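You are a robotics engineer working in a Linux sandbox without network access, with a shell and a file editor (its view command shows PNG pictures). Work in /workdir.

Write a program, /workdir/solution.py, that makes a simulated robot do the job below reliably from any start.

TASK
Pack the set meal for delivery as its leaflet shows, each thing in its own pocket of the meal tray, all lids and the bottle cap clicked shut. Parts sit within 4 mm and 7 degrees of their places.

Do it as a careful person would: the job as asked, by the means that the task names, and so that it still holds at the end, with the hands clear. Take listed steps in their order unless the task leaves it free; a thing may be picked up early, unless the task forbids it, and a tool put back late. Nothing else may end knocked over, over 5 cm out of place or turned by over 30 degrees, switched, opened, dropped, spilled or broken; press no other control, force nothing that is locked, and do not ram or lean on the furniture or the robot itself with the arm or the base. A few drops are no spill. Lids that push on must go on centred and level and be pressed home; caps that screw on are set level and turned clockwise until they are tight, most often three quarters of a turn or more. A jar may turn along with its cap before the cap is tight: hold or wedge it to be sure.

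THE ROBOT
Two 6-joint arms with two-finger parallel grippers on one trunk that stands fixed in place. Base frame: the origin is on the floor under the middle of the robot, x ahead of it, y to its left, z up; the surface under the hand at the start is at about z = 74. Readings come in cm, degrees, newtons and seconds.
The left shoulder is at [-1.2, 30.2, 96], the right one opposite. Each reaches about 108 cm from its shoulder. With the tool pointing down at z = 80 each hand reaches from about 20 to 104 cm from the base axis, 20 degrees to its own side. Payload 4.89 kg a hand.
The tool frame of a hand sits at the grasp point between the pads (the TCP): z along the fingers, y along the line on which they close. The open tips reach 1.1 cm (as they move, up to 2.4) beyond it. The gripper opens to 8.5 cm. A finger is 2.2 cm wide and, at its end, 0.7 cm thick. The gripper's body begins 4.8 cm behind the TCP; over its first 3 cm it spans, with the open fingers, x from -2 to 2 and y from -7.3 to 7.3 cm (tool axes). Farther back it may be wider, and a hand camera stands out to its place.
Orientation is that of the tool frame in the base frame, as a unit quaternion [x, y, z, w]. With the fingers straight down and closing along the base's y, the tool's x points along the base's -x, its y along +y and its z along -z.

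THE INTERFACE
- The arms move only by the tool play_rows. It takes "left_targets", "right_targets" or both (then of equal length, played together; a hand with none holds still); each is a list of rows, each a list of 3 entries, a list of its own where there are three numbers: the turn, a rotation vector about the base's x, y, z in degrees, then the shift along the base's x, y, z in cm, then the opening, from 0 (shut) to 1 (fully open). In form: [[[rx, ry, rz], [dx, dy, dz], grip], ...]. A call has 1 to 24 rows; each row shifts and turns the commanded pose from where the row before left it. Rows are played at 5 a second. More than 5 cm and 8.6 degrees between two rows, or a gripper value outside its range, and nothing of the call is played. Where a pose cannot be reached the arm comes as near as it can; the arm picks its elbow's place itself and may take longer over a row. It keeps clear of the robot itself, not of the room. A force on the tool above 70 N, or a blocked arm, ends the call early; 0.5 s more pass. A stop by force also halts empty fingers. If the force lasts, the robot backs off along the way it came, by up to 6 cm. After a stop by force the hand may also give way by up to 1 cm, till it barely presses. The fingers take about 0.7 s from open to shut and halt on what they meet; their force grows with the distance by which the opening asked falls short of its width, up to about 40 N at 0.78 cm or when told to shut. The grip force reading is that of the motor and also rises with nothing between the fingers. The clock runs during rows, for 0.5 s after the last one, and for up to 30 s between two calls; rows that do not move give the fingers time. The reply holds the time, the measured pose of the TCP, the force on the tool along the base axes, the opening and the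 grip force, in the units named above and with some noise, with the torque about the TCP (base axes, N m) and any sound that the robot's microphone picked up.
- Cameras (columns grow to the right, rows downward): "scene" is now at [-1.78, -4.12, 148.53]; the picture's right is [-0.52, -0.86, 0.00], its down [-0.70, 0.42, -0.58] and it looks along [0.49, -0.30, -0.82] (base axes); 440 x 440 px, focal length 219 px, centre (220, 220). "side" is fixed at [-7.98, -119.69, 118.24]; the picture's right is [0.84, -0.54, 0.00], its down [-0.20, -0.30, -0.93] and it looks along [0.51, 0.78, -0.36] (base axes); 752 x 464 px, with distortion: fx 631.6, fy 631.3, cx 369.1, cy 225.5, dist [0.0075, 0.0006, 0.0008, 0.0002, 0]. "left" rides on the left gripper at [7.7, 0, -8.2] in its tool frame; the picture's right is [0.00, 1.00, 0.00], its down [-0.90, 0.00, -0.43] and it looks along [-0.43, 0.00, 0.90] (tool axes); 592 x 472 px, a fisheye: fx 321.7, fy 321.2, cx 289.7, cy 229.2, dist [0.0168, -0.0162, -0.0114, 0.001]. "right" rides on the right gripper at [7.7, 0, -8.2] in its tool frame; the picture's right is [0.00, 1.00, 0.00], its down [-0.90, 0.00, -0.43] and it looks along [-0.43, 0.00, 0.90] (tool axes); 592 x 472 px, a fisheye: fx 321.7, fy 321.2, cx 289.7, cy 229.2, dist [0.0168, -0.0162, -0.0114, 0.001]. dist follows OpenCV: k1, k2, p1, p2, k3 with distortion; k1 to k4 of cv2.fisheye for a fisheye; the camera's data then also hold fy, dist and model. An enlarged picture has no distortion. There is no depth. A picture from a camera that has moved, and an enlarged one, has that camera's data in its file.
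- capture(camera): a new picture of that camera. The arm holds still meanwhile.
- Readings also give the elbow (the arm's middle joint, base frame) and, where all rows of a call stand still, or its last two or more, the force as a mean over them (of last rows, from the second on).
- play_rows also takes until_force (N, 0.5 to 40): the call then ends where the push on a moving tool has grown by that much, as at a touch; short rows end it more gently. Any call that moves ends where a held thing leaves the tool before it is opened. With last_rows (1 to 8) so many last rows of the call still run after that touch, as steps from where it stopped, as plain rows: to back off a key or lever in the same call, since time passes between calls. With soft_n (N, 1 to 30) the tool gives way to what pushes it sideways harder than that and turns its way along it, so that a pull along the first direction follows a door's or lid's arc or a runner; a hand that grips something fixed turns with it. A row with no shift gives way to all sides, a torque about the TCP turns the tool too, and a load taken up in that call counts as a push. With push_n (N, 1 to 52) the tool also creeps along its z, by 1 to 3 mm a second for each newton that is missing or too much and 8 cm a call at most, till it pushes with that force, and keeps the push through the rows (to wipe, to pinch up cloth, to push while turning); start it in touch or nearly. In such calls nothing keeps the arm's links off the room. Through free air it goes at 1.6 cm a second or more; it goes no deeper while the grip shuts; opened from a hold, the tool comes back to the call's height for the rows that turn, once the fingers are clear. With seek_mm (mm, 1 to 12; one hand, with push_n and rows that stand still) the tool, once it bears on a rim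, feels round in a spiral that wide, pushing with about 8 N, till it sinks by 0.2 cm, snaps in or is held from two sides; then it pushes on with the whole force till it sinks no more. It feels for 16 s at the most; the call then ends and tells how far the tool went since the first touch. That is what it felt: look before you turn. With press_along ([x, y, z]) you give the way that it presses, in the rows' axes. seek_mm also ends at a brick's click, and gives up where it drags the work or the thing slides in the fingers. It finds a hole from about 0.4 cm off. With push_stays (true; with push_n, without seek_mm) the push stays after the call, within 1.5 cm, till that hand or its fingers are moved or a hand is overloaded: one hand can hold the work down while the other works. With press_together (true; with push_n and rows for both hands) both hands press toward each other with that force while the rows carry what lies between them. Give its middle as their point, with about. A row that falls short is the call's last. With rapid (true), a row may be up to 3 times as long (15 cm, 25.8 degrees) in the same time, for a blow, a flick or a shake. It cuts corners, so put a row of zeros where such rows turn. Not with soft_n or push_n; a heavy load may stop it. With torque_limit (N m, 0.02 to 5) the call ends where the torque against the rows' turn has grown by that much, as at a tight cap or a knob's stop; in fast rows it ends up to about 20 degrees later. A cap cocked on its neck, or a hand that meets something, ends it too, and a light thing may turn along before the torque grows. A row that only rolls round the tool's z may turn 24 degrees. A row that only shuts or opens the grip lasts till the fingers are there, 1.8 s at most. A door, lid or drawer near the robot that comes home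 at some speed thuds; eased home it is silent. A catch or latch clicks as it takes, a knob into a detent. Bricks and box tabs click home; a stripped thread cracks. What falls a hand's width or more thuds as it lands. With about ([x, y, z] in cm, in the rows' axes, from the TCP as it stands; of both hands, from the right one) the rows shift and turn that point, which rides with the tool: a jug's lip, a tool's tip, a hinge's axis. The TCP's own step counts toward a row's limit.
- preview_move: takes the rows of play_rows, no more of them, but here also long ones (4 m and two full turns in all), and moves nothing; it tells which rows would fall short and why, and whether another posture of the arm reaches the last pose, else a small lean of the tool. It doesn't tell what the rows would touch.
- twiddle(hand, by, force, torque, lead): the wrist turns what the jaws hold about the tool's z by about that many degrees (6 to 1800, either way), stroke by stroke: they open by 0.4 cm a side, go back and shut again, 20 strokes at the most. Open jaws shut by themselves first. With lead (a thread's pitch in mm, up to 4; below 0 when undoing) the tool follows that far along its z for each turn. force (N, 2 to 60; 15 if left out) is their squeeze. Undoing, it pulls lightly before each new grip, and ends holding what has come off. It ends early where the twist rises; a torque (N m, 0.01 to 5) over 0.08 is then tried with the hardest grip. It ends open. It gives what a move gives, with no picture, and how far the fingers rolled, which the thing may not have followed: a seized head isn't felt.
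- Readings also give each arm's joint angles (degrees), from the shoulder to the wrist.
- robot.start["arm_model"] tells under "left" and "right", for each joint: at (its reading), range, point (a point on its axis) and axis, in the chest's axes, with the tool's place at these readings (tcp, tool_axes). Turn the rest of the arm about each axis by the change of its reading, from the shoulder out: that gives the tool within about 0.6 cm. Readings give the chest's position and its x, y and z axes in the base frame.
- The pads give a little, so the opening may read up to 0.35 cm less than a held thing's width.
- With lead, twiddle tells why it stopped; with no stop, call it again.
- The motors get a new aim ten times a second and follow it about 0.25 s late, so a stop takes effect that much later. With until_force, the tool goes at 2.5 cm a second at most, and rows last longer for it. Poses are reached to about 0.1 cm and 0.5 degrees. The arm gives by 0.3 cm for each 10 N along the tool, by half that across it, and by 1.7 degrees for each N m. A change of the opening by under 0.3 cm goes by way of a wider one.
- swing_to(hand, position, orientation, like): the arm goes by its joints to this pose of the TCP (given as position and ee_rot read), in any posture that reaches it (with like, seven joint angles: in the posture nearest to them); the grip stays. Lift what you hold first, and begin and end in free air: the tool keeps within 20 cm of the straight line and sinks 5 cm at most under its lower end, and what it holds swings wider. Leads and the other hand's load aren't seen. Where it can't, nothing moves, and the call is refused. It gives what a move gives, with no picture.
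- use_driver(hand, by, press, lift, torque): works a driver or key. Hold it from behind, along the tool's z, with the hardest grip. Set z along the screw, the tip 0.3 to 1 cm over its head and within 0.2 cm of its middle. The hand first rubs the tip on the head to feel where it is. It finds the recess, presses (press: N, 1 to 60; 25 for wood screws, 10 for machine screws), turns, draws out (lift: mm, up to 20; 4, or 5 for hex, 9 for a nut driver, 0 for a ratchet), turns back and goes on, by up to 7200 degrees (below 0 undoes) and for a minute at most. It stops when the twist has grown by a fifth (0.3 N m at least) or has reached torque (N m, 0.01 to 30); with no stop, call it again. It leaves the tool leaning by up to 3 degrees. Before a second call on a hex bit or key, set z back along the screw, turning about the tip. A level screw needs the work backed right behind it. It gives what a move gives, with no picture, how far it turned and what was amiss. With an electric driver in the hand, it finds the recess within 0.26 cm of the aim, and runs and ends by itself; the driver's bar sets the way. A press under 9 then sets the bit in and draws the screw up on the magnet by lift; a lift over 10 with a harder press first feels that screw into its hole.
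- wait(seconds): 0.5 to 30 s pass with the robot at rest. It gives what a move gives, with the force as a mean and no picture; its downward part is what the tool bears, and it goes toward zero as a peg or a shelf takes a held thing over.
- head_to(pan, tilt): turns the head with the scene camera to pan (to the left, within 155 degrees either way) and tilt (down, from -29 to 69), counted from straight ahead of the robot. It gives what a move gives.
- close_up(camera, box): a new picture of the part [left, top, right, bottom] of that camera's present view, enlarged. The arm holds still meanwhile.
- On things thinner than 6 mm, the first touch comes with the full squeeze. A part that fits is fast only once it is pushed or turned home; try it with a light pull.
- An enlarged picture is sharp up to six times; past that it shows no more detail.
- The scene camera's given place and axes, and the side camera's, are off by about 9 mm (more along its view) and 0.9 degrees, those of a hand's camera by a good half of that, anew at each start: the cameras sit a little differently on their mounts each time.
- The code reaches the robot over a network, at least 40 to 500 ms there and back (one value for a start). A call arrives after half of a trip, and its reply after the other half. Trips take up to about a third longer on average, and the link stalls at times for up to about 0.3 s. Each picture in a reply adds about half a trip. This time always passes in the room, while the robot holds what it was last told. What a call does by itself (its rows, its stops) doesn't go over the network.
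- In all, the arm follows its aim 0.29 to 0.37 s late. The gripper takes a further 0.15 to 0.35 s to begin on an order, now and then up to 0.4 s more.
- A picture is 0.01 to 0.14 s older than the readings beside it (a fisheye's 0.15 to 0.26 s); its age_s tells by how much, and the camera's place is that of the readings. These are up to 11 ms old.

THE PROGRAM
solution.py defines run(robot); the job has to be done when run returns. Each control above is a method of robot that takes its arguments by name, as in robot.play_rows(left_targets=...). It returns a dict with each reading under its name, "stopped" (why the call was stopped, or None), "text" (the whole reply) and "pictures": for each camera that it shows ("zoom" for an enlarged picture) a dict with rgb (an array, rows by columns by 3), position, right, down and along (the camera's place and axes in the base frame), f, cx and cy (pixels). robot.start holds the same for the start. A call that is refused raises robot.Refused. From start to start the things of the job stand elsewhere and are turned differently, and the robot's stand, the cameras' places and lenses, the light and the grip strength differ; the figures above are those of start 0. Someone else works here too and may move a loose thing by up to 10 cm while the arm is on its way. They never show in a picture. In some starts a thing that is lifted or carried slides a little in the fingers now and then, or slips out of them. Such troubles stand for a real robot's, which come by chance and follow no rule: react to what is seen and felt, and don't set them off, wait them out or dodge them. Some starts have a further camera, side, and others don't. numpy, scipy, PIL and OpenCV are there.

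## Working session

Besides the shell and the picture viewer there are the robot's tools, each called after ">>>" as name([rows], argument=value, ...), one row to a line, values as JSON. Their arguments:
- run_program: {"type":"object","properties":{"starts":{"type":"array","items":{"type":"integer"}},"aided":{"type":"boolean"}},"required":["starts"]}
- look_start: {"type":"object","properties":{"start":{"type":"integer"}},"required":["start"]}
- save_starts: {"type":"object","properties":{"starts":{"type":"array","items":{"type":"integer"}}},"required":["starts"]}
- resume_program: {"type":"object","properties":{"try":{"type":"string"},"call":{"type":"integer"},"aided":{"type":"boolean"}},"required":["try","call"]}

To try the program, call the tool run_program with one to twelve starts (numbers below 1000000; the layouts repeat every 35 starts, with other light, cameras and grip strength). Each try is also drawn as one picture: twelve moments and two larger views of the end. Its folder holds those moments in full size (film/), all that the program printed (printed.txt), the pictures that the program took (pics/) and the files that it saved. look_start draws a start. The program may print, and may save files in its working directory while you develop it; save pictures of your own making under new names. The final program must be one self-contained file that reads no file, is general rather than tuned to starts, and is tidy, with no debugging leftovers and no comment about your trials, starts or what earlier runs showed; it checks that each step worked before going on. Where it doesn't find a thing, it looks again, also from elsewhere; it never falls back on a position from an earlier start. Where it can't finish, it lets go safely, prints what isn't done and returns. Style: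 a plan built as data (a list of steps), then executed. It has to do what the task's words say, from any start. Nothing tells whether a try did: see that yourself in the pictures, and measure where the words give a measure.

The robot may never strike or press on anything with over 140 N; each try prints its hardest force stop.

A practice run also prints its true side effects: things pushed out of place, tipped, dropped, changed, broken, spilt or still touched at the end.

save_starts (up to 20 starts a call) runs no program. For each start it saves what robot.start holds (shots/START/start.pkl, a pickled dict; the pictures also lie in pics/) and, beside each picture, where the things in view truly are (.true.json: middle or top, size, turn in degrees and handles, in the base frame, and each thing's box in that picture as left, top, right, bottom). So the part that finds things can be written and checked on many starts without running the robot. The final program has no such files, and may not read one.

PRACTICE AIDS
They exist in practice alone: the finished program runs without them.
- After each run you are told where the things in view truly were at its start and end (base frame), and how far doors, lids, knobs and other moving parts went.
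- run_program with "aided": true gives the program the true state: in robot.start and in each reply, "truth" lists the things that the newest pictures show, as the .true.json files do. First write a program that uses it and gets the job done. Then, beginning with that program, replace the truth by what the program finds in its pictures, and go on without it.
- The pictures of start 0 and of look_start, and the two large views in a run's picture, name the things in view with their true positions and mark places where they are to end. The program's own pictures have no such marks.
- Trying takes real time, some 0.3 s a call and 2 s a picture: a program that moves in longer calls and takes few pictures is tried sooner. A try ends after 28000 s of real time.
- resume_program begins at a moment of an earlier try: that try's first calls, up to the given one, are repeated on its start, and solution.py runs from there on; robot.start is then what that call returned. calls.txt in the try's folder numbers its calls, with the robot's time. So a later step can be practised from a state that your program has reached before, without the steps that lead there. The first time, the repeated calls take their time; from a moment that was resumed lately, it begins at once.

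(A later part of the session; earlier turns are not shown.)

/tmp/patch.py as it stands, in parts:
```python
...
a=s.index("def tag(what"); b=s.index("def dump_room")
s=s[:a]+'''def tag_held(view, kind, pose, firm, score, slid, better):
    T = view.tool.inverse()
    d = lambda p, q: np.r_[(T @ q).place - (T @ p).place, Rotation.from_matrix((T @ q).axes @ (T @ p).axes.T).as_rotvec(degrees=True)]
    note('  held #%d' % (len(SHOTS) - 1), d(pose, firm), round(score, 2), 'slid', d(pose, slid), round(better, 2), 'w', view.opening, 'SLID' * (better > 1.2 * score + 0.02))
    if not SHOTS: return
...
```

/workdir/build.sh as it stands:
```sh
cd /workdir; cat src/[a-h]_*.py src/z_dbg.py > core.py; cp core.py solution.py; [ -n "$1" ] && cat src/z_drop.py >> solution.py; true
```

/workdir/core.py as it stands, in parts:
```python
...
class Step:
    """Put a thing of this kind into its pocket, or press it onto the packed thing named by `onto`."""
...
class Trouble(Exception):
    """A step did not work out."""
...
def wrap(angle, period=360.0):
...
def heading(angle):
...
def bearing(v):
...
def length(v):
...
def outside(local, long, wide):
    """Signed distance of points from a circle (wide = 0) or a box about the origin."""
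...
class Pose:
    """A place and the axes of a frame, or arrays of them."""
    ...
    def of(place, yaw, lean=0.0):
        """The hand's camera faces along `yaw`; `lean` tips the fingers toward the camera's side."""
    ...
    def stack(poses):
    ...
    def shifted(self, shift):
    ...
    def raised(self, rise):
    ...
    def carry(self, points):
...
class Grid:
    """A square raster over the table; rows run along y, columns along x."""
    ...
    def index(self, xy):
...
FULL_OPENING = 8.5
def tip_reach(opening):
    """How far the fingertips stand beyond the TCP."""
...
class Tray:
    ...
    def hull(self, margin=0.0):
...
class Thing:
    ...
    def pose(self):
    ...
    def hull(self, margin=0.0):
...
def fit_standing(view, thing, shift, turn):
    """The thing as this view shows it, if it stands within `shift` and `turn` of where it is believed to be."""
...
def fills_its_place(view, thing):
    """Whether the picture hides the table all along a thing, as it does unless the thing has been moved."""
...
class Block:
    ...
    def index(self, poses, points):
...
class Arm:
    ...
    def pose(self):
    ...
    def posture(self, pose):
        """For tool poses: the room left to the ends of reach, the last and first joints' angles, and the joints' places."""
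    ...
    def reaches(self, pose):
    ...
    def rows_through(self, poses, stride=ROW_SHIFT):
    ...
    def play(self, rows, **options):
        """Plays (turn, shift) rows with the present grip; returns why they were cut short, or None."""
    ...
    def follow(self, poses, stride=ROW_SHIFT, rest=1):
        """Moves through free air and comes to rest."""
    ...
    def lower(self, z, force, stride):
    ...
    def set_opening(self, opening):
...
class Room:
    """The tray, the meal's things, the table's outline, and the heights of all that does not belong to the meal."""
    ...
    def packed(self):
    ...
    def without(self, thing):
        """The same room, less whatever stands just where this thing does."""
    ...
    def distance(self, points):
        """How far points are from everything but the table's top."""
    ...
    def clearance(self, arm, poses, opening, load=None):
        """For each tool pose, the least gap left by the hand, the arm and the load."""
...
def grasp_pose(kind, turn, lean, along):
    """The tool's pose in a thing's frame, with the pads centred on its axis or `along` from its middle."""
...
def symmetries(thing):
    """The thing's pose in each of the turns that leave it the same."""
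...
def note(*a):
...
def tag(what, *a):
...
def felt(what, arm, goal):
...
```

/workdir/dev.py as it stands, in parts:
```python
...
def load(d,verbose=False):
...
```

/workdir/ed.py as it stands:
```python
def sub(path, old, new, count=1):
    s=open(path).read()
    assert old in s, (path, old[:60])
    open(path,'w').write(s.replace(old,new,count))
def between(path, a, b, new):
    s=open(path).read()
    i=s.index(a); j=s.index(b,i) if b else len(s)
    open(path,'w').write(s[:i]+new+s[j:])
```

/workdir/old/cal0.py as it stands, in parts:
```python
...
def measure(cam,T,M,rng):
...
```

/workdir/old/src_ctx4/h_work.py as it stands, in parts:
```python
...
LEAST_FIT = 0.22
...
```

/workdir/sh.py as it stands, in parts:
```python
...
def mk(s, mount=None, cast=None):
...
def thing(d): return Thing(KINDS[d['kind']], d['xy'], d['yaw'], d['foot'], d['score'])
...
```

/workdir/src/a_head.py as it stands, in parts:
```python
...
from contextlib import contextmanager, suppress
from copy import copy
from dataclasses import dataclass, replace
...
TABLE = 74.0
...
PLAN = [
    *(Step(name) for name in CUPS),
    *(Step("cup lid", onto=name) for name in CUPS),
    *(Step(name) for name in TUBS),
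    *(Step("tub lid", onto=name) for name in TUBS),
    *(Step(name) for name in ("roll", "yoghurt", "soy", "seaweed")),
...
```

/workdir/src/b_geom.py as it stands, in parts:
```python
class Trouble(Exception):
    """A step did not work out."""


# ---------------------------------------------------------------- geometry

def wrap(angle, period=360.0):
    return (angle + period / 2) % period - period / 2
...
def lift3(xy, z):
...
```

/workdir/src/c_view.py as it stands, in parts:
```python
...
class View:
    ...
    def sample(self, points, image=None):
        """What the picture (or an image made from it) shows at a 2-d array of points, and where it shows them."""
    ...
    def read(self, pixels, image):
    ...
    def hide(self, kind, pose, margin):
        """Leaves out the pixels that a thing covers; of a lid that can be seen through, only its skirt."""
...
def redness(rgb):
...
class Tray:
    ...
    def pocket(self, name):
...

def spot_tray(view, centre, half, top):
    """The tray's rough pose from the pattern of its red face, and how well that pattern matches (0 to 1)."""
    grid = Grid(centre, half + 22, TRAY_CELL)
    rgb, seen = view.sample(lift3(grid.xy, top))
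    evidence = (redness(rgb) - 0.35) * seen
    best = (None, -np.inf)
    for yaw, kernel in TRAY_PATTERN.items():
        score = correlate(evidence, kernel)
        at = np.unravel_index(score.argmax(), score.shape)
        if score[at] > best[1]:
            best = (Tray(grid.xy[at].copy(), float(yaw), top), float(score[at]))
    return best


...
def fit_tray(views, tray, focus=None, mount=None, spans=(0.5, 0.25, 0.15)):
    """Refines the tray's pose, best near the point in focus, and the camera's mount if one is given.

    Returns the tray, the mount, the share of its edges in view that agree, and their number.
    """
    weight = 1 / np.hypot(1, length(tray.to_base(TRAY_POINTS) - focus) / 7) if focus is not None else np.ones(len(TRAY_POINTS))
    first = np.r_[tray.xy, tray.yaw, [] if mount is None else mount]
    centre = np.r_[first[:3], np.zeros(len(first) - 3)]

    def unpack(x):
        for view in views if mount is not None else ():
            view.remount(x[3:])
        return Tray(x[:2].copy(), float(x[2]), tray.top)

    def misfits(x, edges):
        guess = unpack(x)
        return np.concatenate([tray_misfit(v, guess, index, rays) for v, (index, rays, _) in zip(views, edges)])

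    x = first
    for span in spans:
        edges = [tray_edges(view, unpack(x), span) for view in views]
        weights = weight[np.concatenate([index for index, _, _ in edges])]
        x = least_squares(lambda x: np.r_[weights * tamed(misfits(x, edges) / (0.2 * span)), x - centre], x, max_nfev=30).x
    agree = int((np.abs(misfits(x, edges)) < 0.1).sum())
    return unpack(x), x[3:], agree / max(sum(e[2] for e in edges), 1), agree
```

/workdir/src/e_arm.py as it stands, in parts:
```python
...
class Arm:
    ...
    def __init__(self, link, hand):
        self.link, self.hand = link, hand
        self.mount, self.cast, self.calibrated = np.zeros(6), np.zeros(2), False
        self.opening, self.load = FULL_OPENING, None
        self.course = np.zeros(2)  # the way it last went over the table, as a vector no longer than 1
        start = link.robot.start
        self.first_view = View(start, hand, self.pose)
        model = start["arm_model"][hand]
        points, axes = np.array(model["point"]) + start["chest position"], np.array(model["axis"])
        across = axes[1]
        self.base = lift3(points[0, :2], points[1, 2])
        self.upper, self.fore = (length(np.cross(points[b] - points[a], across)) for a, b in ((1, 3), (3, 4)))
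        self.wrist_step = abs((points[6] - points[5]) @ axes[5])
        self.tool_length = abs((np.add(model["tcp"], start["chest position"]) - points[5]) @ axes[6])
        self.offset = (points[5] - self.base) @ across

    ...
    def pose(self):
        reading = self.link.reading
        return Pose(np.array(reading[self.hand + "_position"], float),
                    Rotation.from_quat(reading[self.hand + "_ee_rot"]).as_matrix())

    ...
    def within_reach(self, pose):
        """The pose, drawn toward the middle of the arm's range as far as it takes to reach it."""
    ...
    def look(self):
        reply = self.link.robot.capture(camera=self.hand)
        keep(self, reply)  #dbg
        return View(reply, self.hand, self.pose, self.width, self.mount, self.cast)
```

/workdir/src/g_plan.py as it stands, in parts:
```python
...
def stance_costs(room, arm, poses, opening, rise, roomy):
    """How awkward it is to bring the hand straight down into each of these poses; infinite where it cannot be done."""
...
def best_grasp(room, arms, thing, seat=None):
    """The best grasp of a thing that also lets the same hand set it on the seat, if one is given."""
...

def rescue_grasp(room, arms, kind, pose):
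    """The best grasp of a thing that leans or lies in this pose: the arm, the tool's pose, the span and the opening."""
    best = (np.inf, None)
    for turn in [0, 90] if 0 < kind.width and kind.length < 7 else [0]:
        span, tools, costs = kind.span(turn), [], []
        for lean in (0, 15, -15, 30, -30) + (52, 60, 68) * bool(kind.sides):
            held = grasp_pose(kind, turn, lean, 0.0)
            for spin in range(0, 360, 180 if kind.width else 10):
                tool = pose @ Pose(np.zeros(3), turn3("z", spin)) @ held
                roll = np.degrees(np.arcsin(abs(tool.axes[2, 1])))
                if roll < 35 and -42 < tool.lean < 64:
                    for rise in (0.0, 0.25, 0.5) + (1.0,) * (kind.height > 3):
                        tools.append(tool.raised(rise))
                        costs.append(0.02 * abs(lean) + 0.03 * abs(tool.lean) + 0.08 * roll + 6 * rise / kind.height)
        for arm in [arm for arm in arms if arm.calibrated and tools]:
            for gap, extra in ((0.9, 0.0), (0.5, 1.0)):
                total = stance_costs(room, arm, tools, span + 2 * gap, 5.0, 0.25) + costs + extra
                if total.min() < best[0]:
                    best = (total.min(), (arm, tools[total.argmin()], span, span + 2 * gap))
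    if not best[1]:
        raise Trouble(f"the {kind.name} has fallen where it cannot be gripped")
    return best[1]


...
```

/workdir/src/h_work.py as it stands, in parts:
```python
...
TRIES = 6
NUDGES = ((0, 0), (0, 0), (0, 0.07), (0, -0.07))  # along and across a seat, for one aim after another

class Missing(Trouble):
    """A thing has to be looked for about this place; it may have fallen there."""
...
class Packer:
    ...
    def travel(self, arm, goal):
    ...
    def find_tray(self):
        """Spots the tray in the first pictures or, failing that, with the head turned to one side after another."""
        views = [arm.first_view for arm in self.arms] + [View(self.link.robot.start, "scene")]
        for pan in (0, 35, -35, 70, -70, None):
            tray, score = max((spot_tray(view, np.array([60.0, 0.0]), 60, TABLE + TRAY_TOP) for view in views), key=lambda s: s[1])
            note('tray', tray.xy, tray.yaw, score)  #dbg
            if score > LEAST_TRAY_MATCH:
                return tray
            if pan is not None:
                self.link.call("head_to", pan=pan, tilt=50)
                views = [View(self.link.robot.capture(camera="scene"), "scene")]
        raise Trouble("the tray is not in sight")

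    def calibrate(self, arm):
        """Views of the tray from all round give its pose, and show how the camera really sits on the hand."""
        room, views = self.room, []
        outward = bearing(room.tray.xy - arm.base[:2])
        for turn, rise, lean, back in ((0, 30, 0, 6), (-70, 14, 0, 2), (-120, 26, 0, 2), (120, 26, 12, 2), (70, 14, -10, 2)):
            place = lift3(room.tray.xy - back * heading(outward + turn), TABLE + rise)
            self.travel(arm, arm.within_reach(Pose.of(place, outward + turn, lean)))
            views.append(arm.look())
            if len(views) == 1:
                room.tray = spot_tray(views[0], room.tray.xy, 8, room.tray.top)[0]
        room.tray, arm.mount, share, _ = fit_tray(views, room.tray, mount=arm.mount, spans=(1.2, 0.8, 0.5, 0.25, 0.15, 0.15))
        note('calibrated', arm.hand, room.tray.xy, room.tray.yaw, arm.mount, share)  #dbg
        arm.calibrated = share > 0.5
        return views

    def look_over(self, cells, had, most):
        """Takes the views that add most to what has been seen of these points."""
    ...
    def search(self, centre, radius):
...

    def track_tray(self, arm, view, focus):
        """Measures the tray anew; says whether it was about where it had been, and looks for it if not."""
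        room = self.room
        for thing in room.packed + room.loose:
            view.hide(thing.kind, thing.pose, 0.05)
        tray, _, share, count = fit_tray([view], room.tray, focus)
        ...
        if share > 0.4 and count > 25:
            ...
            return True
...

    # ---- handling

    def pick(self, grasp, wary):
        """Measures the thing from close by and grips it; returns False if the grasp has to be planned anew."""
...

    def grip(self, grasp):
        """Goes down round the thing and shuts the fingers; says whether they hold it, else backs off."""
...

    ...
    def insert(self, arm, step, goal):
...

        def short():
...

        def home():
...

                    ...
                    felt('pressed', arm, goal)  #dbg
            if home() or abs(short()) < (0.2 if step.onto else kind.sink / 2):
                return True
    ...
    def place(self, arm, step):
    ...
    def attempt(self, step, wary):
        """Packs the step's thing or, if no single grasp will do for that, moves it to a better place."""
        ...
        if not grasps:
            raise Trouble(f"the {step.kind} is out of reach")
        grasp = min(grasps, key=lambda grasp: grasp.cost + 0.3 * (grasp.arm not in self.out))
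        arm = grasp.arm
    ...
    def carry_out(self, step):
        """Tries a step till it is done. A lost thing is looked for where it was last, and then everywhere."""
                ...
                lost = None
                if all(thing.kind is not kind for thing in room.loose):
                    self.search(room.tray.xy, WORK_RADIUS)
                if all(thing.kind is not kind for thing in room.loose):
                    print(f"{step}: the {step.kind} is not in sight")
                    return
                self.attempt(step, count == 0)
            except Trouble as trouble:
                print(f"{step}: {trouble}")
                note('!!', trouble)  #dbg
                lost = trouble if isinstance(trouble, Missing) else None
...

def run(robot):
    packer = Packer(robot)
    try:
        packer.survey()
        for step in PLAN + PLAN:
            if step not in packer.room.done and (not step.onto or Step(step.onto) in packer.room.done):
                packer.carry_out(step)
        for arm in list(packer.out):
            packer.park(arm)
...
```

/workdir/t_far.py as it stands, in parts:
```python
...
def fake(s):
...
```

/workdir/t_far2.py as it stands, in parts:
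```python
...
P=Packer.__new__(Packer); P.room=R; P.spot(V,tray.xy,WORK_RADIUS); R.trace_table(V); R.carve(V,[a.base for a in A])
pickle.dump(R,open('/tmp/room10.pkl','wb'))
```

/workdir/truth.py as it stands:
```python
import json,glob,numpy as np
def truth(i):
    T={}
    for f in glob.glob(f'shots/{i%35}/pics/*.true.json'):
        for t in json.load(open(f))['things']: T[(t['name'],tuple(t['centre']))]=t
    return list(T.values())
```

```bash
cd /workdir; export OPENBLAS_NUM_THREADS=1; python - <<'E'
from dev import *
R=pickle.load(open('/tmp/room10.pkl','rb'))
g=Grid(np.array([88.,15]),26,1.0); H=R.heights[R.grid.index(g.xy)]
for row,y in zip(H[::-2],g.xy[::-2,0,1]): print('%3.0f'%y,' '.join('%2d'%h if h else ' .' for h in row[::2]))
print('   ',' '.join('%2d'%(x%100) for x in g.xy[0,::2,0]))
from t_far import fake
A=list(fake(10).values()); a=A[0]
t=[t for t in R.loose if t.kind.name=='rice'][0]; k=t.kind; room=R.without(t)
for yaw in (-30,-15,0,15,30,45):
    o=''
    for lean in (20,30,40,50,60):
        best=(-99,-99)
        for loc in ((3.8,0),(3.8,1.5),(0,1.5),(-3.8,1.5)):
            p=Pose.of((0,0,0),yaw,lean); tip=t.pose.carry(np.array([*loc,3.8+1.1*np.sin(np.radians(lean))]))
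            p=p.shifted(tip-2.42*p.axes[:,2]); sp=a.posture(p)[0]; c=room.clearance(a,p,0.0)
            if min(sp,c)>min(best[:2]): best=(sp,c,loc)
        o+=' | %d %.1f %.1f %s'%(lean,*best)
    print(yaw,o)
print(a.posture(p)[3])
E
```

```text
 41  .  .  .  .  7 26 15 26 26 26 26 26 26 26 26 26 26  .  .  .  .  .  .  .  .  .  .
 39  .  .  .  .  7 26 15 26 26 26 26 26 26 26 26 26 26 26  .  .  .  .  .  .  .  .  .
 37  .  .  .  .  . 26 26 18 26 26 26 26 26 26 26 26 26 26 26  .  .  .  .  .  .  .  .
 35  .  .  .  .  .  . 26 19 26 26 26 26 26 26 26 26 26 26 26 26  .  .  .  .  .  .  .
 33  .  .  .  .  .  .  . 26 22 26 26 26 26 26 26 26 26 26 26 26 26  .  .  .  .  .  .
 31  .  .  .  .  .  .  .  . 22 26 26 26 26 26 26 26 26 26 26 26 26 26  .  .  .  .  .
 29  .  .  .  .  .  .  .  .  . 21 26 26 26 26 26 26 26 26 26 26 26 26 26  .  .  .  .
 27  .  .  .  .  .  .  .  .  .  1  8 24 26 26 26 26 26 26 26 26 26 26 26 26  .  .  .
 25  .  .  .  .  .  .  .  .  .  .  2  9 16 26 26 26 26 26 26 26 26 26 26 26  .  .  .
 23  .  .  .  .  .  .  .  .  .  .  .  2  9 14 21 26 26 26 26 26 26 26 26 26 26  .  .
 21  .  .  .  .  .  .  .  .  .  .  .  .  3 10 12 19 26 26 26 26 26 26 26 26  3  . 26
 19  .  .  .  .  .  .  .  .  .  .  .  .  .  3 10 10  9 18 26 26 26 26 26  6  .  .  .
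 17  .  .  .  .  .  .  .  .  .  .  .  .  .  .  3  9  8  7 16 26 26 22 18  .  .  .  .
 15  .  .  .  .  .  .  .  .  .  .  .  .  .  .  .  4  7  6  5  5 14  .  .  .  .  .  .
 13  .  .  .  .  .  .  .  .  .  .  .  .  .  .  .  .  4  5  4  3  3  .  .  .  .  .  .
 11  .  .  .  .  .  .  .  .  .  .  .  .  .  .  .  .  .  3  3  .  .  .  .  .  .  .  .
  9  .  .  .  .  .  .  .  .  .  .  .  .  .  .  .  .  .  .  .  .  .  .  .  .  .  .  .
  7  .  .  .  .  .  .  .  .  .  .  .  .  .  .  .  .  .  .  .  .  .  .  .  .  .  .  .
  5  .  .  .  .  .  .  .  .  .  .  .  .  .  .  .  .  .  .  .  .  .  .  .  .  .  .  .
  3  .  .  .  .  .  .  .  .  .  .  .  .  .  .  .  .  .  .  .  .  .  .  .  .  .  .  .
  1  .  .  .  .  .  .  .  .  .  .  .  .  .  .  .  .  .  .  .  .  .  .  .  .  .  .  .
 -1  .  .  .  .  .  .  .  .  .  .  .  .  .  .  .  .  .  .  .  .  .  .  .  .  .  .  .
 -3  .  .  .  .  .  .  .  .  .  .  .  .  .  .  .  .  .  .  .  .  .  .  .  .  .  .  .
 -5  .  .  .  .  .  .  .  .  .  .  .  .  .  .  .  .  .  .  .  .  .  .  .  .  .  .  .
 -7  .  .  .  .  .  .  .  .  .  .  .  .  .  .  .  .  .  .  .  .  .  .  .  .  .  .  .
 -9  .  .  .  .  .  .  .  .  .  .  .  .  .  .  .  .  .  .  .  .  .  .  .  .  .  .  .
-11  .  .  .  .  .  .  .  .  .  .  .  .  .  .  .  .  .  .  .  .  .  .  .  .  .  .  .
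    62 64 66 68 70 72 74 76 78 80 82 84 86 88 90 92 94 96 98  0  2  4  6  8 10 12 14
-30  | 20 -20.3 -1.2 (3.8, 1.5) | 30 -25.1 -1.5 (3.8, 1.5) | 40 -29.8 -2.4 (3.8, 1.5) | 50 -34.1 -4.2 (3.8, 1.5) | 60 -38.0 -4.3 (3.8, 1.5)
-15  | 20 -20.5 -1.5 (3.8, 1.5) | 30 -25.4 -2.1 (3.8, 1.5) | 40 -30.1 -3.1 (3.8, 1.5) | 50 -34.4 -4.7 (3.8, 1.5) | 60 -38.4 -6.8 (3.8, 1.5)
0  | 20 -20.0 -2.0 (3.8, 1.5) | 30 -24.7 -2.5 (3.8, 1.5) | 40 -29.2 -3.8 (3.8, 1.5) | 50 -33.4 -5.3 (3.8, 1.5) | 60 -37.3 -7.1 (3.8, 1.5)
15  | 20 -18.8 -2.3 (3.8, 1.5) | 30 -23.1 -3.1 (3.8, 1.5) | 40 -27.2 -4.2 (3.8, 1.5) | 50 -31.1 -5.6 (3.8, 1.5) | 60 -34.7 -7.4 (3.8, 1.5)
30  | 20 -17.2 -3.1 (3.8, 1.5) | 30 -20.6 -3.4 (3.8, 1.5) | 40 -24.1 -4.6 (3.8, 1.5) | 50 -27.5 -6.3 (3.8, 1.5) | 60 -30.8 -7.6 (3.8, 1.5)
45  | 20 -15.1 -3.6 (3.8, 1.5) | 30 -17.5 -4.0 (3.8, 1.5) | 40 -20.1 -5.1 (3.8, 1.5) | 50 -22.7 -6.4 (3.8, 1.5) | 60 -25.5 -7.9 (3.8, 1.5)
[[ 48.26  37.66  97.31]
 [116.42  30.65  99.45]
 [115.05  17.32  99.45]
 [121.77  16.63  92.07]]
```

```bash
cd /workdir; export OPENBLAS_NUM_THREADS=1; python - <<'E'
from dev import *
R=pickle.load(open('/tmp/room10.pkl','rb'))
from t_far import fake
A=list(fake(10).values()); a=A[0]
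t=[t for t in R.loose if t.kind.name=='rice'][0]; k=t.kind; room=R.without(t)
for yaw in (-30,-15,0,15,30,45):
    o=''
    for lean in (20,30,40,50,60):
        best=(-99,-99)
        for loc in ((3.8,0),(3.8,1.5),(0,1.5),(-3.8,1.5)):
            p=Pose.of((0,0,0),yaw+180,lean); tip=t.pose.carry(np.array([*loc,3.8+1.1*np.sin(np.radians(lean))]))
            p=p.shifted(tip-2.42*p.axes[:,2]); sp=a.posture(p)[0]; c=room.clearance(a,p,0.0)
            if min(sp,c)>min(best[:2]): best=(sp,c,loc); J=a.posture(p)
        o+=' | %d %.1f %.1f %s r%.0f'%(lean,*best,J[1])
        if yaw==0 and lean==50: K=J[3]
    print(yaw,o)
print(K)
E
```

```text
-30  | 20 -4.4 -5.9 (0, 1.5) r-163 | 30 -3.5 -4.4 (-3.8, 1.5) r-166 | 40 -0.7 -5.0 (-3.8, 1.5) r-167 | 50 1.0 -5.3 (-3.8, 1.5) r-168 | 60 1.7 -6.3 (-3.8, 1.5) r-171
-15  | 20 -4.4 -4.3 (0, 1.5) r-179 | 30 -3.6 -1.8 (-3.8, 1.5) r179 | 40 -0.9 -1.7 (-3.8, 1.5) r179 | 50 0.8 -1.9 (-3.8, 1.5) r180 | 60 1.4 -2.1 (-3.8, 1.5) r180
0  | 20 -2.2 -3.9 (3.8, 1.5) r167 | 30 -1.7 -1.0 (0, 1.5) r166 | 40 0.8 0.3 (0, 1.5) r167 | 50 2.3 0.7 (0, 1.5) r169 | 60 2.6 0.9 (0, 1.5) r171
15  | 20 -3.3 -2.5 (3.8, 1.5) r152 | 30 -0.5 -0.4 (3.8, 1.5) r152 | 40 1.6 1.7 (3.8, 1.5) r154 | 50 2.7 2.5 (3.8, 1.5) r157 | 60 2.8 2.3 (3.8, 1.5) r161
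30  | 20 -4.9 -1.3 (3.8, 1.5) r136 | 30 -2.7 1.7 (3.8, 1.5) r136 | 40 -1.2 3.6 (3.8, 1.5) r138 | 50 -0.4 4.3 (3.8, 1.5) r141 | 60 -0.8 3.2 (3.8, 1.5) r147
45  | 20 -6.9 -0.6 (3.8, 1.5) r120 | 30 -5.5 2.7 (3.8, 1.5) r119 | 40 -4.6 4.6 (3.8, 1.5) r120 | 50 -4.2 4.6 (3.8, 1.5) r122 | 60 -4.5 4.0 (3.8, 1.5) r127
[[ 46.16  29.48 102.04]
 [ 81.2   18.56  88.25]
 [ 77.21   5.76  88.25]
 [ 83.52   3.8   95.76]]
```

```bash
cd /workdir; export OPENBLAS_NUM_THREADS=1; cat > t_far4.py <<'E'
from dev import *
R=pickle.load(open('/tmp/room10.pkl','rb'))
from t_far import fake
A=list(fake(10).values())
for a in A: a.calibrated=True
t=[t for t in R.loose if t.kind.name=='rice'][0]; k=t.kind; room=R.without(t)
def margin(u):
    best=(-99,)
    for a in A:
        S=[(turn,lean,al) for turn in (0,12,24,30,-12,-24,-30) for lean in (30,40,48,56) for al in (-3.4,-2,0,2,3.4)]
        P=Pose.stack([st@G[s] for s in S for st in symmetries(u)])
        sp,roll=a.posture(P)[:2]; sp=np.minimum(sp,a.posture(P.raised(4))[0]); ok=(sp>-1)&(abs(roll)<169)
        if ok.any():
            m=np.minimum(sp[ok],room.clearance(a,P[ok],8.5)); i=m.argmax(); best=max(best,(m[i],a.hand[0],S[np.flatnonzero(ok)[i]//2]))
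    return best
G={(turn,lean,al):grasp_pose(k,turn,lean,al) for turn in (0,12,24,30,-12,-24,-30) for lean in (30,40,48,56) for al in (-3.4,-2,0,2,3.4)}
for dyaw in (0,20,40):
  print('turn',dyaw)
  for dy in range(2,-13,-2):
    o=''
    for dx in range(-12,3,2):
        u=replace(t,xy=t.xy+(dx,dy),yaw=t.yaw+dyaw); m=margin(u); f=room.distance(u.hull()).min()
        o+='%6.1f%s%s'%(m[0],m[1] if len(m)>1 else ' ',' ' if f>0.3 else '#')
    print('%3d'%dy,o)
E
python t_far4.py
```

```text
turn 0
  2    1.7r#  -0.2r#  -4.7l#  -5.9l#  -6.7l#  -7.9l  -10.0l  -11.8l 
  0    2.2r#   0.6r#  -3.6l#  -4.4l   -5.9l   -6.7l   -8.9l  -11.3l 
 -2    2.7r#   1.4r#  -0.5r#  -3.2l#  -4.7l   -6.0l   -8.2l  -10.0l 
 -4    2.0r#   1.1r#   0.1r#  -2.4l#  -3.4l#  -5.6l   -7.1l   -9.2l 
 -6    1.8r#   1.3l#   0.2r#  -1.1l#  -2.6l#  -4.3l#  -6.5l#  -8.3l 
 -8    1.6r#   1.5r#   1.0l#  -0.4l#  -2.1l#  -3.9l#  -5.2l# -99.0  
-10    1.6r#   1.3r#   1.1l#   0.1l#  -0.9l#  -2.6l#  -5.3l# -99.0 #
-12    1.6r#   1.6r#   1.0l#   0.7l#  -0.4l#  -1.9l# -99.0 # -99.0 #
turn 20
  2    0.3r   -0.1r#  -1.7r#  -6.2l#  -7.3l#  -8.4l  -10.0l  -11.3l 
  0    0.9r#   0.3r#  -0.2r#  -5.0l   -6.2l   -7.2l   -8.5l   -9.9l 
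 -2    1.9r#   0.6r#   0.3r#  -0.2r   -5.0l   -6.1l   -7.3l   -8.7l 
 -4    2.5r#   2.0r#   0.7r#   0.3r#  -0.6r   -5.0l   -6.3l   -7.3l 
 -6    1.8r#   2.2r#   2.2r#   0.8r#   0.2r#  -3.9l   -5.1l   -7.0l 
 -8    0.7r#   1.6r#   2.2r#   2.1r#   0.7r#  -0.3r#  -4.1l   -6.3l 
-10    0.4r#   0.5l#   1.4l#   2.3r#   2.1r#   0.7r#  -3.9l# -99.0 #
-12    1.2r#   0.4r#   0.4r#   1.1l#   2.0r#   1.6r#  -0.2r# -99.0 #
turn 40
  2    0.9r    0.7l    0.9l#   0.6l#  -0.1l#  -0.5l   -1.1l   -2.3l 
  0    1.3r#   0.4r#   1.2r    1.7l    1.1l    0.5l    0.1l   -1.1l 
 -2    2.3r#   1.0r#   0.4r#   0.8l    1.4l    1.6l    1.2l    0.1l 
 -4    2.2r#   2.5r#   1.3r#   0.4r#   0.4r#   0.8l    1.0l   -0.8l 
 -6    2.1r#   2.6r#   2.2r#   1.4r#   0.4r#   0.3r#   0.2r   -7.0l 
 -8    0.9l#   1.9r#   2.3r#   2.5r#   1.7r#   0.5r#   0.3r#  -0.5r 
-10    1.1r#   0.6l#   1.3r#   1.9r#   2.3r#   1.9r#   0.5r#   0.2r#
-12    1.9l#   1.2l#   0.4l#   1.0r#   1.4r#   2.0r#   1.8r#   0.6r#
```

```bash
cd /workdir; export OPENBLAS_NUM_THREADS=1; cp -r src old/src_016; python - <<'E'
from ed import *
sub('src/g_plan.py','''def rescue_grasp(''','''def top_presses(kind):
    """Tool poses, in a flat thing's frame, that set both fingertips on its top, each with the widest opening that fits."""
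    for turn in range(0, 360, 15):
        spread = np.arange(0, 7.6, 0.5)
        tips = np.outer(spread / 2 + 0.75, heading(turn + 90))
        opening = spread[outside(tips, kind.length, kind.width) < -0.35].max(initial=0)
        for lean in (30, 42, 54):
            pose, tip = Pose.of((0, 0, 0), turn, lean), np.array([-1.1, 0, tip_reach(opening)])
            yield pose.shifted((0, 0, kind.height) - pose.carry(tip)), opening


def best_slide(room, arms, thing):
    """The least move of a thing over the table after which it can be gripped: the arm, its opening and its poses."""
    room, presses = room.without(thing), list(top_presses(thing.kind))
    moves = [(shift, turn) for shift in Grid(np.zeros(2), 12, 2.0).xy.reshape(-1, 2)
             for turn in (range(-45, 46, 15) if thing.kind.width else [0])]
    for shift, turn in sorted(moves, key=lambda move: length(move[0]) + abs(move[1]) / 4):
        stands = [replace(thing, xy=thing.xy + share * shift, yaw=thing.yaw + share * turn) for share in (0, 0.33, 0.67, 1)]
        if room.distance(np.vstack([stand.hull() for stand in stands[1:]])).min() < 0.5:
            continue
        options = [(sum(stance_costs(room, arm, [stand.pose @ pose for stand in stands], opening, 2.5, 0.9)) - opening, arm, opening, pose)
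                   for arm in arms for pose, opening in presses if all(arm.reaches(stand.pose @ pose) for stand in stands[::-1])]
        cost, arm, opening, pose = min(options, key=lambda option: option[0], default=(np.inf, None, 0, None))
        if cost < np.inf and best_grasp(room, arms, replace(stands[-1], xy=thing.xy + 0.8 * shift, yaw=thing.yaw + 0.8 * turn)):
            return arm, opening, [stand.pose @ pose for stand in stands]
    return None


def rescue_grasp(''')
E
sh build.sh; cat > t_far5.py <<'E'
from dev import *
R=pickle.load(open('/tmp/room10.pkl','rb'))
from t_far import fake
A=list(fake(10).values())
for a in A: a.calibrated=True
t=[t for t in R.loose if t.kind.name=='rice'][0]; k=t.kind
t0=time.time(); r=best_slide(R,A,t); print(time.time()-t0, r and (r[0].hand,r[1],[(p.place,p.yaw,p.lean) for p in r[2]]))
E
python t_far5.py
```

```text
11.014389753341675 None
```

```bash
cd /workdir; export OPENBLAS_NUM_THREADS=1; cat > t_far5.py <<'E'
from dev import *
R=pickle.load(open('/tmp/room10.pkl','rb'))
from t_far import fake
A=list(fake(10).values()); a=A[0]
for x in A: x.calibrated=True
t=[t for t in R.loose if t.kind.name=='rice'][0]; k=t.kind; room=R.without(t)
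P=list(top_presses(k))
for shift,turn in (((0,0),0),((-2,0),15),((-2,-2),30),((-4,-2),30),((-4,0),45),((-2,-2),45),((-4,-2),45),((-6,0),45)):
    u=replace(t,xy=t.xy+shift,yaw=t.yaw+turn); o=[]
    for p,op in P:
        q=u.pose@p; sp,roll=a.posture(q)[:2]; sp=min(sp,a.posture(q.raised(2.5))[0]); c=room.clearance(a,q,op)
        if sp>-1 and c>-1.5: o.append('%.0f/%.0f:%.1f,%.1f%s'%(p.yaw,p.lean,sp,c,'!'*int(abs(roll)>169)))
    g=best_grasp(R.without(t),A,u)
    print(shift,turn,'free %.1f'%room.distance(u.hull()).min(),bool(g),' '.join(o))
E
python t_far5.py
```

```text
(0, 0) 0 free 3.5 False 
(-2, 0) 15 free 2.3 False 45/42:1.6,-1.3! 45/54:3.3,-1.1! 60/42:-0.4,1.1 60/54:0.7,1.5
(-2, -2) 30 free 3.8 False 30/42:0.9,0.1! 30/54:2.6,0.2! 45/42:-0.9,3.0 45/54:0.3,3.2
(-4, -2) 30 free 2.6 False 30/30:-0.4,-0.3! 30/42:2.7,1.1! 30/54:4.4,1.4! 45/42:0.9,3.7 45/54:2.1,3.3
(-4, 0) 45 free 1.4 True 15/42:3.6,-0.3! 15/54:5.3,0.5! 30/30:-0.8,0.6 30/42:1.9,2.9 30/54:3.1,3.4 45/42:-0.7,4.2 45/54:0.1,3.8
(-2, -2) 45 free 2.7 True 15/42:0.9,0.1! 15/54:2.6,0.2! 30/42:-0.8,3.1 30/54:0.4,3.3
(-4, -2) 45 free 1.5 True 15/30:-0.4,-0.3! 15/42:2.8,1.1! 15/54:4.4,1.4! 30/42:1.0,3.9 30/54:2.2,3.4 45/54:-0.9,3.4
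(-6, 0) 45 free 1.0 True 15/30:2.3,-0.8! 15/42:5.4,0.5! 15/54:7.1,1.5! 30/30:1.0,1.6 30/42:3.7,3.9 30/54:4.9,3.5 45/30:-1.0,3.4 45/42:1.1,3.4 45/54:1.8,3.4
```

```bash
cd /workdir; export OPENBLAS_NUM_THREADS=1; python - <<'E'
from ed import *
between('src/g_plan.py','def top_presses(','def rescue_grasp(','''def best_slide(room, arms, thing):
    """How to draw a flat thing over the table till it can be gripped: an arm, its pose on the thing's top, and the shift."""
    room, kind, presses = room.without(thing), thing.kind, []
    for yaw in range(0, 360, 10):
        for lean in (30, 42, 54):
            pose = Pose.of((0, 0, 0), yaw, lean)
            spot = lift3(thing.xy + 0.25 * (kind.width or kind.length) * heading(yaw), thing.top)
            presses.append(pose.shifted(spot - pose.carry(np.array([-1.1, 0, tip_reach(0)]))))
    for shift in sorted(lift3(Grid(np.zeros(2), 14, 2.0).xy.reshape(-1, 2), 0.0), key=length):
        way = np.outer((0, 0.25, 0.5, 0.75, 1), shift)
        if room.distance(thing.hull() + way[1:, None]).min() < 0.8:
            continue
        for arm in arms:
            costs = sum(stance_costs(room, arm, [pose.shifted(step) for pose in presses], 0.0, 2.5, 0.9) for step in way[::2])
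            if costs.min() < np.inf and best_grasp(room, arms, replace(thing, xy=thing.xy + 0.85 * shift[:2])):
                return arm, presses[costs.argmin()], shift
    raise OutOfReach(f"the {kind.name} is out of reach")


''')
sub('src/b_geom.py','''    """A step did not work out."""
''','''    """A step did not work out."""


class OutOfReach(Trouble):
    """No hand can get at a thing as matters stand."""
''')
E
sh build.sh; cat > t_far5.py <<'E'
from dev import *
R=pickle.load(open('/tmp/room10.pkl','rb'))
from t_far import fake
A=list(fake(10).values())
for a in A: a.calibrated=True
t=[t for t in R.loose if t.kind.name=='rice'][0]; k=t.kind
for keep in (R.loose,[x for x in R.loose if x.kind.name in('rice','tub lid')]):
  R.loose=keep
  t0=time.time()
  try: r=best_slide(R,A,t); print(r[0].hand,r[1].place,r[1].yaw,r[1].lean,r[2])
  except Trouble as e: print(e)
  print(time.time()-t0)
E
python t_far5.py
```

```text
the rice is out of reach
8.843073606491089
left [102.72   3.95  80.11] -170.0 53.99999999999999 [-12.  -4.   0.]
17.245361328125
```

```bash
cd /workdir; export OPENBLAS_NUM_THREADS=1; python - <<'E'
from ed import *
# arms agree on one frame
sub('src/e_arm.py','''        self.mount, self.cast, self.calibrated = np.zeros(6), np.zeros(2), False
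''','''        self.mount, self.cast, self.calibrated = np.zeros(6), np.zeros(2), False
        self.bias = np.zeros(3)  # added to its readings, so that both arms agree on where things are
''')
sub('src/e_arm.py','''np.array(reading[self.hand + "_position"], float),''','''self.bias + reading[self.hand + "_position"],''')
sub('src/e_arm.py','''        keep(self, reply)  #dbg
''','''        picture = reply["pictures"][self.hand]
        picture["position"] = self.bias + picture["position"]
        keep(self, reply)  #dbg
''')
sub('src/h_work.py','''        room.tray, arm.mount, share, _ = fit_tray(views, room.tray, mount=arm.mount, spans=(1.2, 0.8, 0.5, 0.25, 0.15, 0.15))
        note('calibrated', arm.hand, room.tray.xy, room.tray.yaw, arm.mount, share)  #dbg
        arm.calibrated = share > 0.5
''','''        tray, arm.mount, share, _ = fit_tray(views, room.tray, mount=arm.mount, spans=(1.2, 0.8, 0.5, 0.25, 0.15, 0.15))
        note('calibrated', arm.hand, tray.xy, tray.yaw, arm.mount, share)  #dbg
        if any(other.calibrated for other in self.arms) and length(known.xy - tray.xy) < 0.6:
            arm.bias, tray = lift3(known.xy - tray.xy, 0.0), known
        room.tray, arm.calibrated = tray, share > 0.5
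''')
sub('src/h_work.py','''        room, views = self.room, []
        outward = bearing(room.tray.xy - arm.base[:2])
        for turn, rise''','''        room, known, views = self.room, self.room.tray, []
        outward = bearing(room.tray.xy - arm.base[:2])
        for turn, rise''')
# tray prior
sub('src/c_view.py','''    centre = np.r_[first[:3], np.zeros(len(first) - 3)]
''','''    centre = np.r_[first[:3], np.zeros(len(first) - 3)]
    firmness = 1.0 if focus is None else np.array([6.0, 6.0, 1.2])  # so that a few stray edges cannot shift it
''')
sub('src/c_view.py',"(0.2 * span)), x - centre], x, max_nfev=30).x","(0.2 * span)), firmness * (x - centre)], x, max_nfev=30).x")
between('src/h_work.py','    def track_tray(','    # ---- handling','''    def hide_things(self, view, tray):
        """Leaves the meal's things out of a view, the packed ones where they would be in this tray."""
        room = copy(self.room)
        room.tray = tray
        for thing in room.packed + room.loose:
            view.hide(thing.kind, thing.pose, 0.05)
        return view

    def track_tray(self, arm, view, focus):
        """Measures the tray anew; says whether it was about where it had been, and looks for it if not."""
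        room, views = self.room, []
        tray, _, share, count = fit_tray([self.hide_things(view, room.tray)], room.tray, focus)
        note('  tray', tray.xy - room.tray.xy, round(tray.yaw - room.tray.yaw, 2), round(share, 2), count)  #dbg
        if share > 0.4 and count > 15:
            room.tray = tray
            return True
        for turn in (-60, 60, 0, -120, 120):
            yaw = bearing(room.tray.xy - arm.base[:2]) + turn
            self.travel(arm, arm.within_reach(Pose.of(lift3(room.tray.xy + 2 * heading(yaw), TABLE + 24), yaw)))
            views.append(arm.look())
            if len(views) > 1:
                rough = spot_tray(views, room.tray.xy, 14, room.tray.top)[0]
                cleared = [self.hide_things(deepcopy(view), rough) for view in views]
                tray, _, share, count = fit_tray(cleared, rough, spans=(1.2, 0.8, 0.5, 0.25, 0.15))
                note('!! tray sought', tray.xy - room.tray.xy, round(tray.yaw - room.tray.yaw, 2), round(share, 2), count)  #dbg
                if share > 0.5 and count > 80:
                    room.tray = tray
                    return False
        raise Trouble("the tray was not found again")

''')
sub('src/a_head.py','from copy import copy','from copy import copy, deepcopy')
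sub('src/c_view.py','def spot_tray(view, centre, half, top):','def spot_tray(views, centre, half, top):')
sub('src/c_view.py','''    rgb, seen = view.sample(lift3(grid.xy, top))
    evidence = (redness(rgb) - 0.35) * seen
''','''    rgb, seen = (np.array(part) for part in zip(*(view.sample(lift3(grid.xy, top)) for view in views)))
    evidence = ((redness(rgb) - 0.35) * seen).sum(0) / np.maximum(seen.sum(0), 1)
''')
sub('src/h_work.py','spot_tray(view, np.array','spot_tray([view], np.array')
sub('src/h_work.py','spot_tray(views[0], room.tray.xy, 8','spot_tray(views, room.tray.xy, 8')
E
sh build.sh; python lint.py; cat > t_seek.py <<'E'
import sys,glob
from sh import *
np.set_printoptions(precision=2,suppress=True)
for run in sys.argv[1:]:
    d=load(run); S=d['shots']; L=open(f'runs/{run}/log.txt').read().split('\n')
    for i,s in enumerate(S):
        if i<d['room']['n'] or not(s['place'][2]>100 and s['width']<7): continue
        T=[t for t in s['truth'] or [] if 'tray' in t['name']]
        if not T: continue
        T=T[0]; true=Tray(np.array(T['centre'][:2]),T['yaw'],75.6)
        done=[p for p in PLAN if any(t[0]=='placed' and t[1]['kind']==p.kind and (not p.onto or length(t[1]['xy']-true.pocket(p.onto)[0])<4) for q in S[:i] for t in q['tags'])]
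        P=Packer.__new__(Packer); P.room=Room(true); P.room.done=done
        V=[mk(q) for q in S[max(i-1,0):i+1] if q['place'][2]>100 and q['width']<7]
        rough,score=spot_tray(V,true.xy,14,75.6)
        tray,_,share,count=fit_tray([P.hide_things(deepcopy(v),rough) for v in V],rough,spans=(1.2,0.8,0.5,0.25,0.15))
        print(run,i,len(V),len(done),'rough',rough.xy-true.xy,round(wrap(rough.yaw-true.yaw)),'%.2f'%score,'fit',tray.xy-true.xy,'%.1f %.2f'%(wrap(tray.yaw-true.yaw),share),count)
E
python t_seek.py 016_start38 016_start40 016_start42 016_start43 016_start47
```

```text
undefined set()
unused ['best_slide']
016_start38 117 1 19 rough [0. 0.] -1 0.36 fit [-0.07 -0.06] 0.3 0.65 166
016_start40 30 1 4 rough [0. 0.] 1 0.64 fit [-0.03 -0.1 ] -0.0 0.81 494
016_start40 90 1 12 rough [0. 0.] 2 0.31 fit [-0.02 -0.09] 0.2 0.51 186
016_start42 116 1 14 rough [0. 0.] -1 0.26 fit [0.04 0.01] -0.0 0.57 235
016_start43 55 1 4 rough [0. 0.] -1 0.54 fit [-0.05  0.06] 0.0 0.67 406
016_start43 60 1 4 rough [0. 0.] -1 0.48 fit [-0.05  0.12] -0.1 0.62 372
016_start47 184 1 18 rough [0. 0.] 0 0.40 fit [ 0.05 -0.06] -0.3 0.65 79
016_start47 185 2 18 rough [0. 0.] 0 0.46 fit [ 0.08 -0.06] -0.3 0.71 182
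016_start47 188 1 18 rough [0. 0.] 0 0.41 fit [ 0.08 -0.03] -0.4 0.70 87
016_start47 189 2 18 rough [0. 0.] 0 0.45 fit [ 0.09 -0.05] -0.4 0.72 186
016_start47 213 1 18 rough [0. 0.] 0 0.41 fit [ 0.06 -0.08] -0.4 0.69 86
016_start47 214 2 18 rough [0. 0.] 0 0.46 fit [ 0.09 -0.06] -0.3 0.70 177
016_start47 217 1 18 rough [0. 0.] 0 0.39 fit [ 0.08 -0.08] -0.3 0.62 76
016_start47 218 2 18 rough [0. 0.] 0 0.45 fit [ 0.09 -0.07] -0.3 0.71 178
016_start47 228 1 18 rough [0. 0.] 0 0.40 fit [ 0.08 -0.04] -0.3 0.64 79
016_start47 229 2 18 rough [0. 0.] 0 0.46 fit [ 0.08 -0.04] -0.3 0.69 173
016_start47 250 1 18 rough [0. 0.] 0 0.39 fit [ 0.11 -0.12] -0.2 0.60 76
016_start47 251 2 18 rough [0. 0.] 0 0.45 fit [ 0.1  -0.15] -0.3 0.68 187
016_start47 253 1 18 rough [0. 0.] 0 0.40 fit [ 0.08 -0.15] -0.3 0.65 83
016_start47 254 2 18 rough [0. 0.] 0 0.45 fit [ 0.1  -0.14] -0.3 0.70 195
016_start47 257 1 18 rough [0. 0.] 0 0.40 fit [ 0.05 -0.15] -0.5 0.58 73
016_start47 258 2 18 rough [0. 0.] 0 0.45 fit [ 0.09 -0.14] -0.4 0.70 192
```

```bash
cd /workdir; export OPENBLAS_NUM_THREADS=1; python - <<'E'
from ed import *
sub('src/h_work.py','if share > 0.5 and count > 80:','if share > 0.42 and count > 80:')
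sub('src/h_work.py','NUDGES = ((0, 0), (0, 0), (0, 0.07), (0, -0.07))','NUDGES = ((0, 0), (0, 0), (0.12, 0.07), (-0.12, -0.07))')
sub('src/h_work.py','''            if home() or abs(short()) < (0.2 if step.onto else kind.sink / 2):''','''            if home() or abs(short()) < (0.2 if step.onto else 0.3 if kind.length > 7 else 0.45):''')
between('src/h_work.py','    def pick(','    def grip(','''    def measure(self, arm, thing, wary):
        """Measures a loose thing from close by, and returns how far it stands from where it was believed to be."""
        view = arm.look()
        seen = fit_standing(view, thing, 2.6, 8.0)
        tag('pick', thing, seen)  #dbg
        if seen.score < LEAST_FIT or wary and not fills_its_place(view, seen):
            self.room.loose.remove(thing)
            raise Missing(f"the {thing.kind.name} was not where it had been", thing.xy)
        shift, thing.xy, thing.yaw = length(seen.xy - thing.xy), seen.xy, seen.yaw
        return shift

    def draw_nearer(self, thing):
        """Presses the shut fingers on a thing that no grasp reaches, and slides it over the table."""
        arm, pose, shift = best_slide(self.room, self.arms, thing)
        note('== slide', thing.kind.name, arm.hand, pose.place, pose.yaw, pose.lean, shift)  #dbg
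        arm.opening = FULL_OPENING
        self.travel(arm, arm.within_reach(pose.raised(4.0)))
        if self.measure(arm, thing, True) < 1.0:
            arm.set_opening(0.0)
            arm.follow([pose.raised(1.0)], 1.5)
            if arm.lower(pose.place[2] - 1.0, 3.0, 0.25):
                felt('touched', arm, pose)  #dbg
                arm.play(arm.rows_through([arm.pose.shifted(shift)], 0.6), push_n=7.0, press_along=[0, 0, -1])
            felt('slid', arm, pose)  #dbg
            arm.follow([arm.within_reach(arm.pose.raised(4.0))])
            self.room.loose.remove(thing)
            self.search(thing.xy + shift[:2], 14.0)

    def pick(self, grasp, wary):
        """Grips a thing; returns False if it stands elsewhere than believed, so that the grasp has to be planned anew."""
        arm, thing = grasp.arm, grasp.thing
        arm.opening = grasp.opening
        self.travel(arm, (thing.pose @ grasp.pose).raised(grasp.rise))
        if self.measure(arm, thing, wary) > 1.0:
            return False
        if self.grip(grasp):
            return True
        self.room.loose.remove(thing)
        raise Missing(f"the {thing.kind.name} was not gripped", thing.xy)

''')
sub('src/h_work.py','''            raise Trouble(f"the {step.kind} is out of reach")
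''','''            return self.draw_nearer(things[0])
''')
sub('src/h_work.py','''                if all(thing.kind is not kind for thing in room.loose):
                    print(f"{step}: the {step.kind} is not in sight")
                    return
                self.attempt(step, count == 0)
            except Trouble as trouble:
                print(f"{step}: {trouble}")
                note('!!', trouble)  #dbg
''','''                if all(thing.kind is not kind for thing in room.loose):
                    raise OutOfReach(f"the {step.kind} is not in sight")
                self.attempt(step, count == 0)
            except Trouble as trouble:
                print(f"{step}: {trouble}")
                note('!!', trouble)  #dbg
                if isinstance(trouble, OutOfReach):
                    return
''')
sub('src/h_work.py','''        for step in PLAN + PLAN:
            if step not in packer.room.done and (not step.onto or Step(step.onto) in packer.room.done):
                packer.carry_out(step)
''','''        packer.work_through(PLAN)
        if len(packer.room.done) < len(PLAN):
            packer.room.loose.clear()
            packer.work_through(PLAN)
''')
sub('src/h_work.py','''

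def run(robot):''','''
    def work_through(self, plan):
        """Carries out the steps that are still to do, but presses no lid onto a thing that is not packed."""
        for step in plan:
            if step not in self.room.done and (not step.onto or Step(step.onto) in self.room.done):
                self.carry_out(step)


def run(robot):''')
sub('src/g_plan.py','''    for shift in sorted(lift3(Grid(np.zeros(2), 14, 2.0).xy.reshape(-1, 2), 0.0), key=length):
''','''    shifts = lift3(Grid(np.zeros(2), 14, 2.0).xy.reshape(-1, 2), 0.0) if kind.height < 4 else []
    for shift in sorted(shifts, key=length):
''')
E
sh build.sh; python lint.py
```

```text
undefined set()
unused []
```

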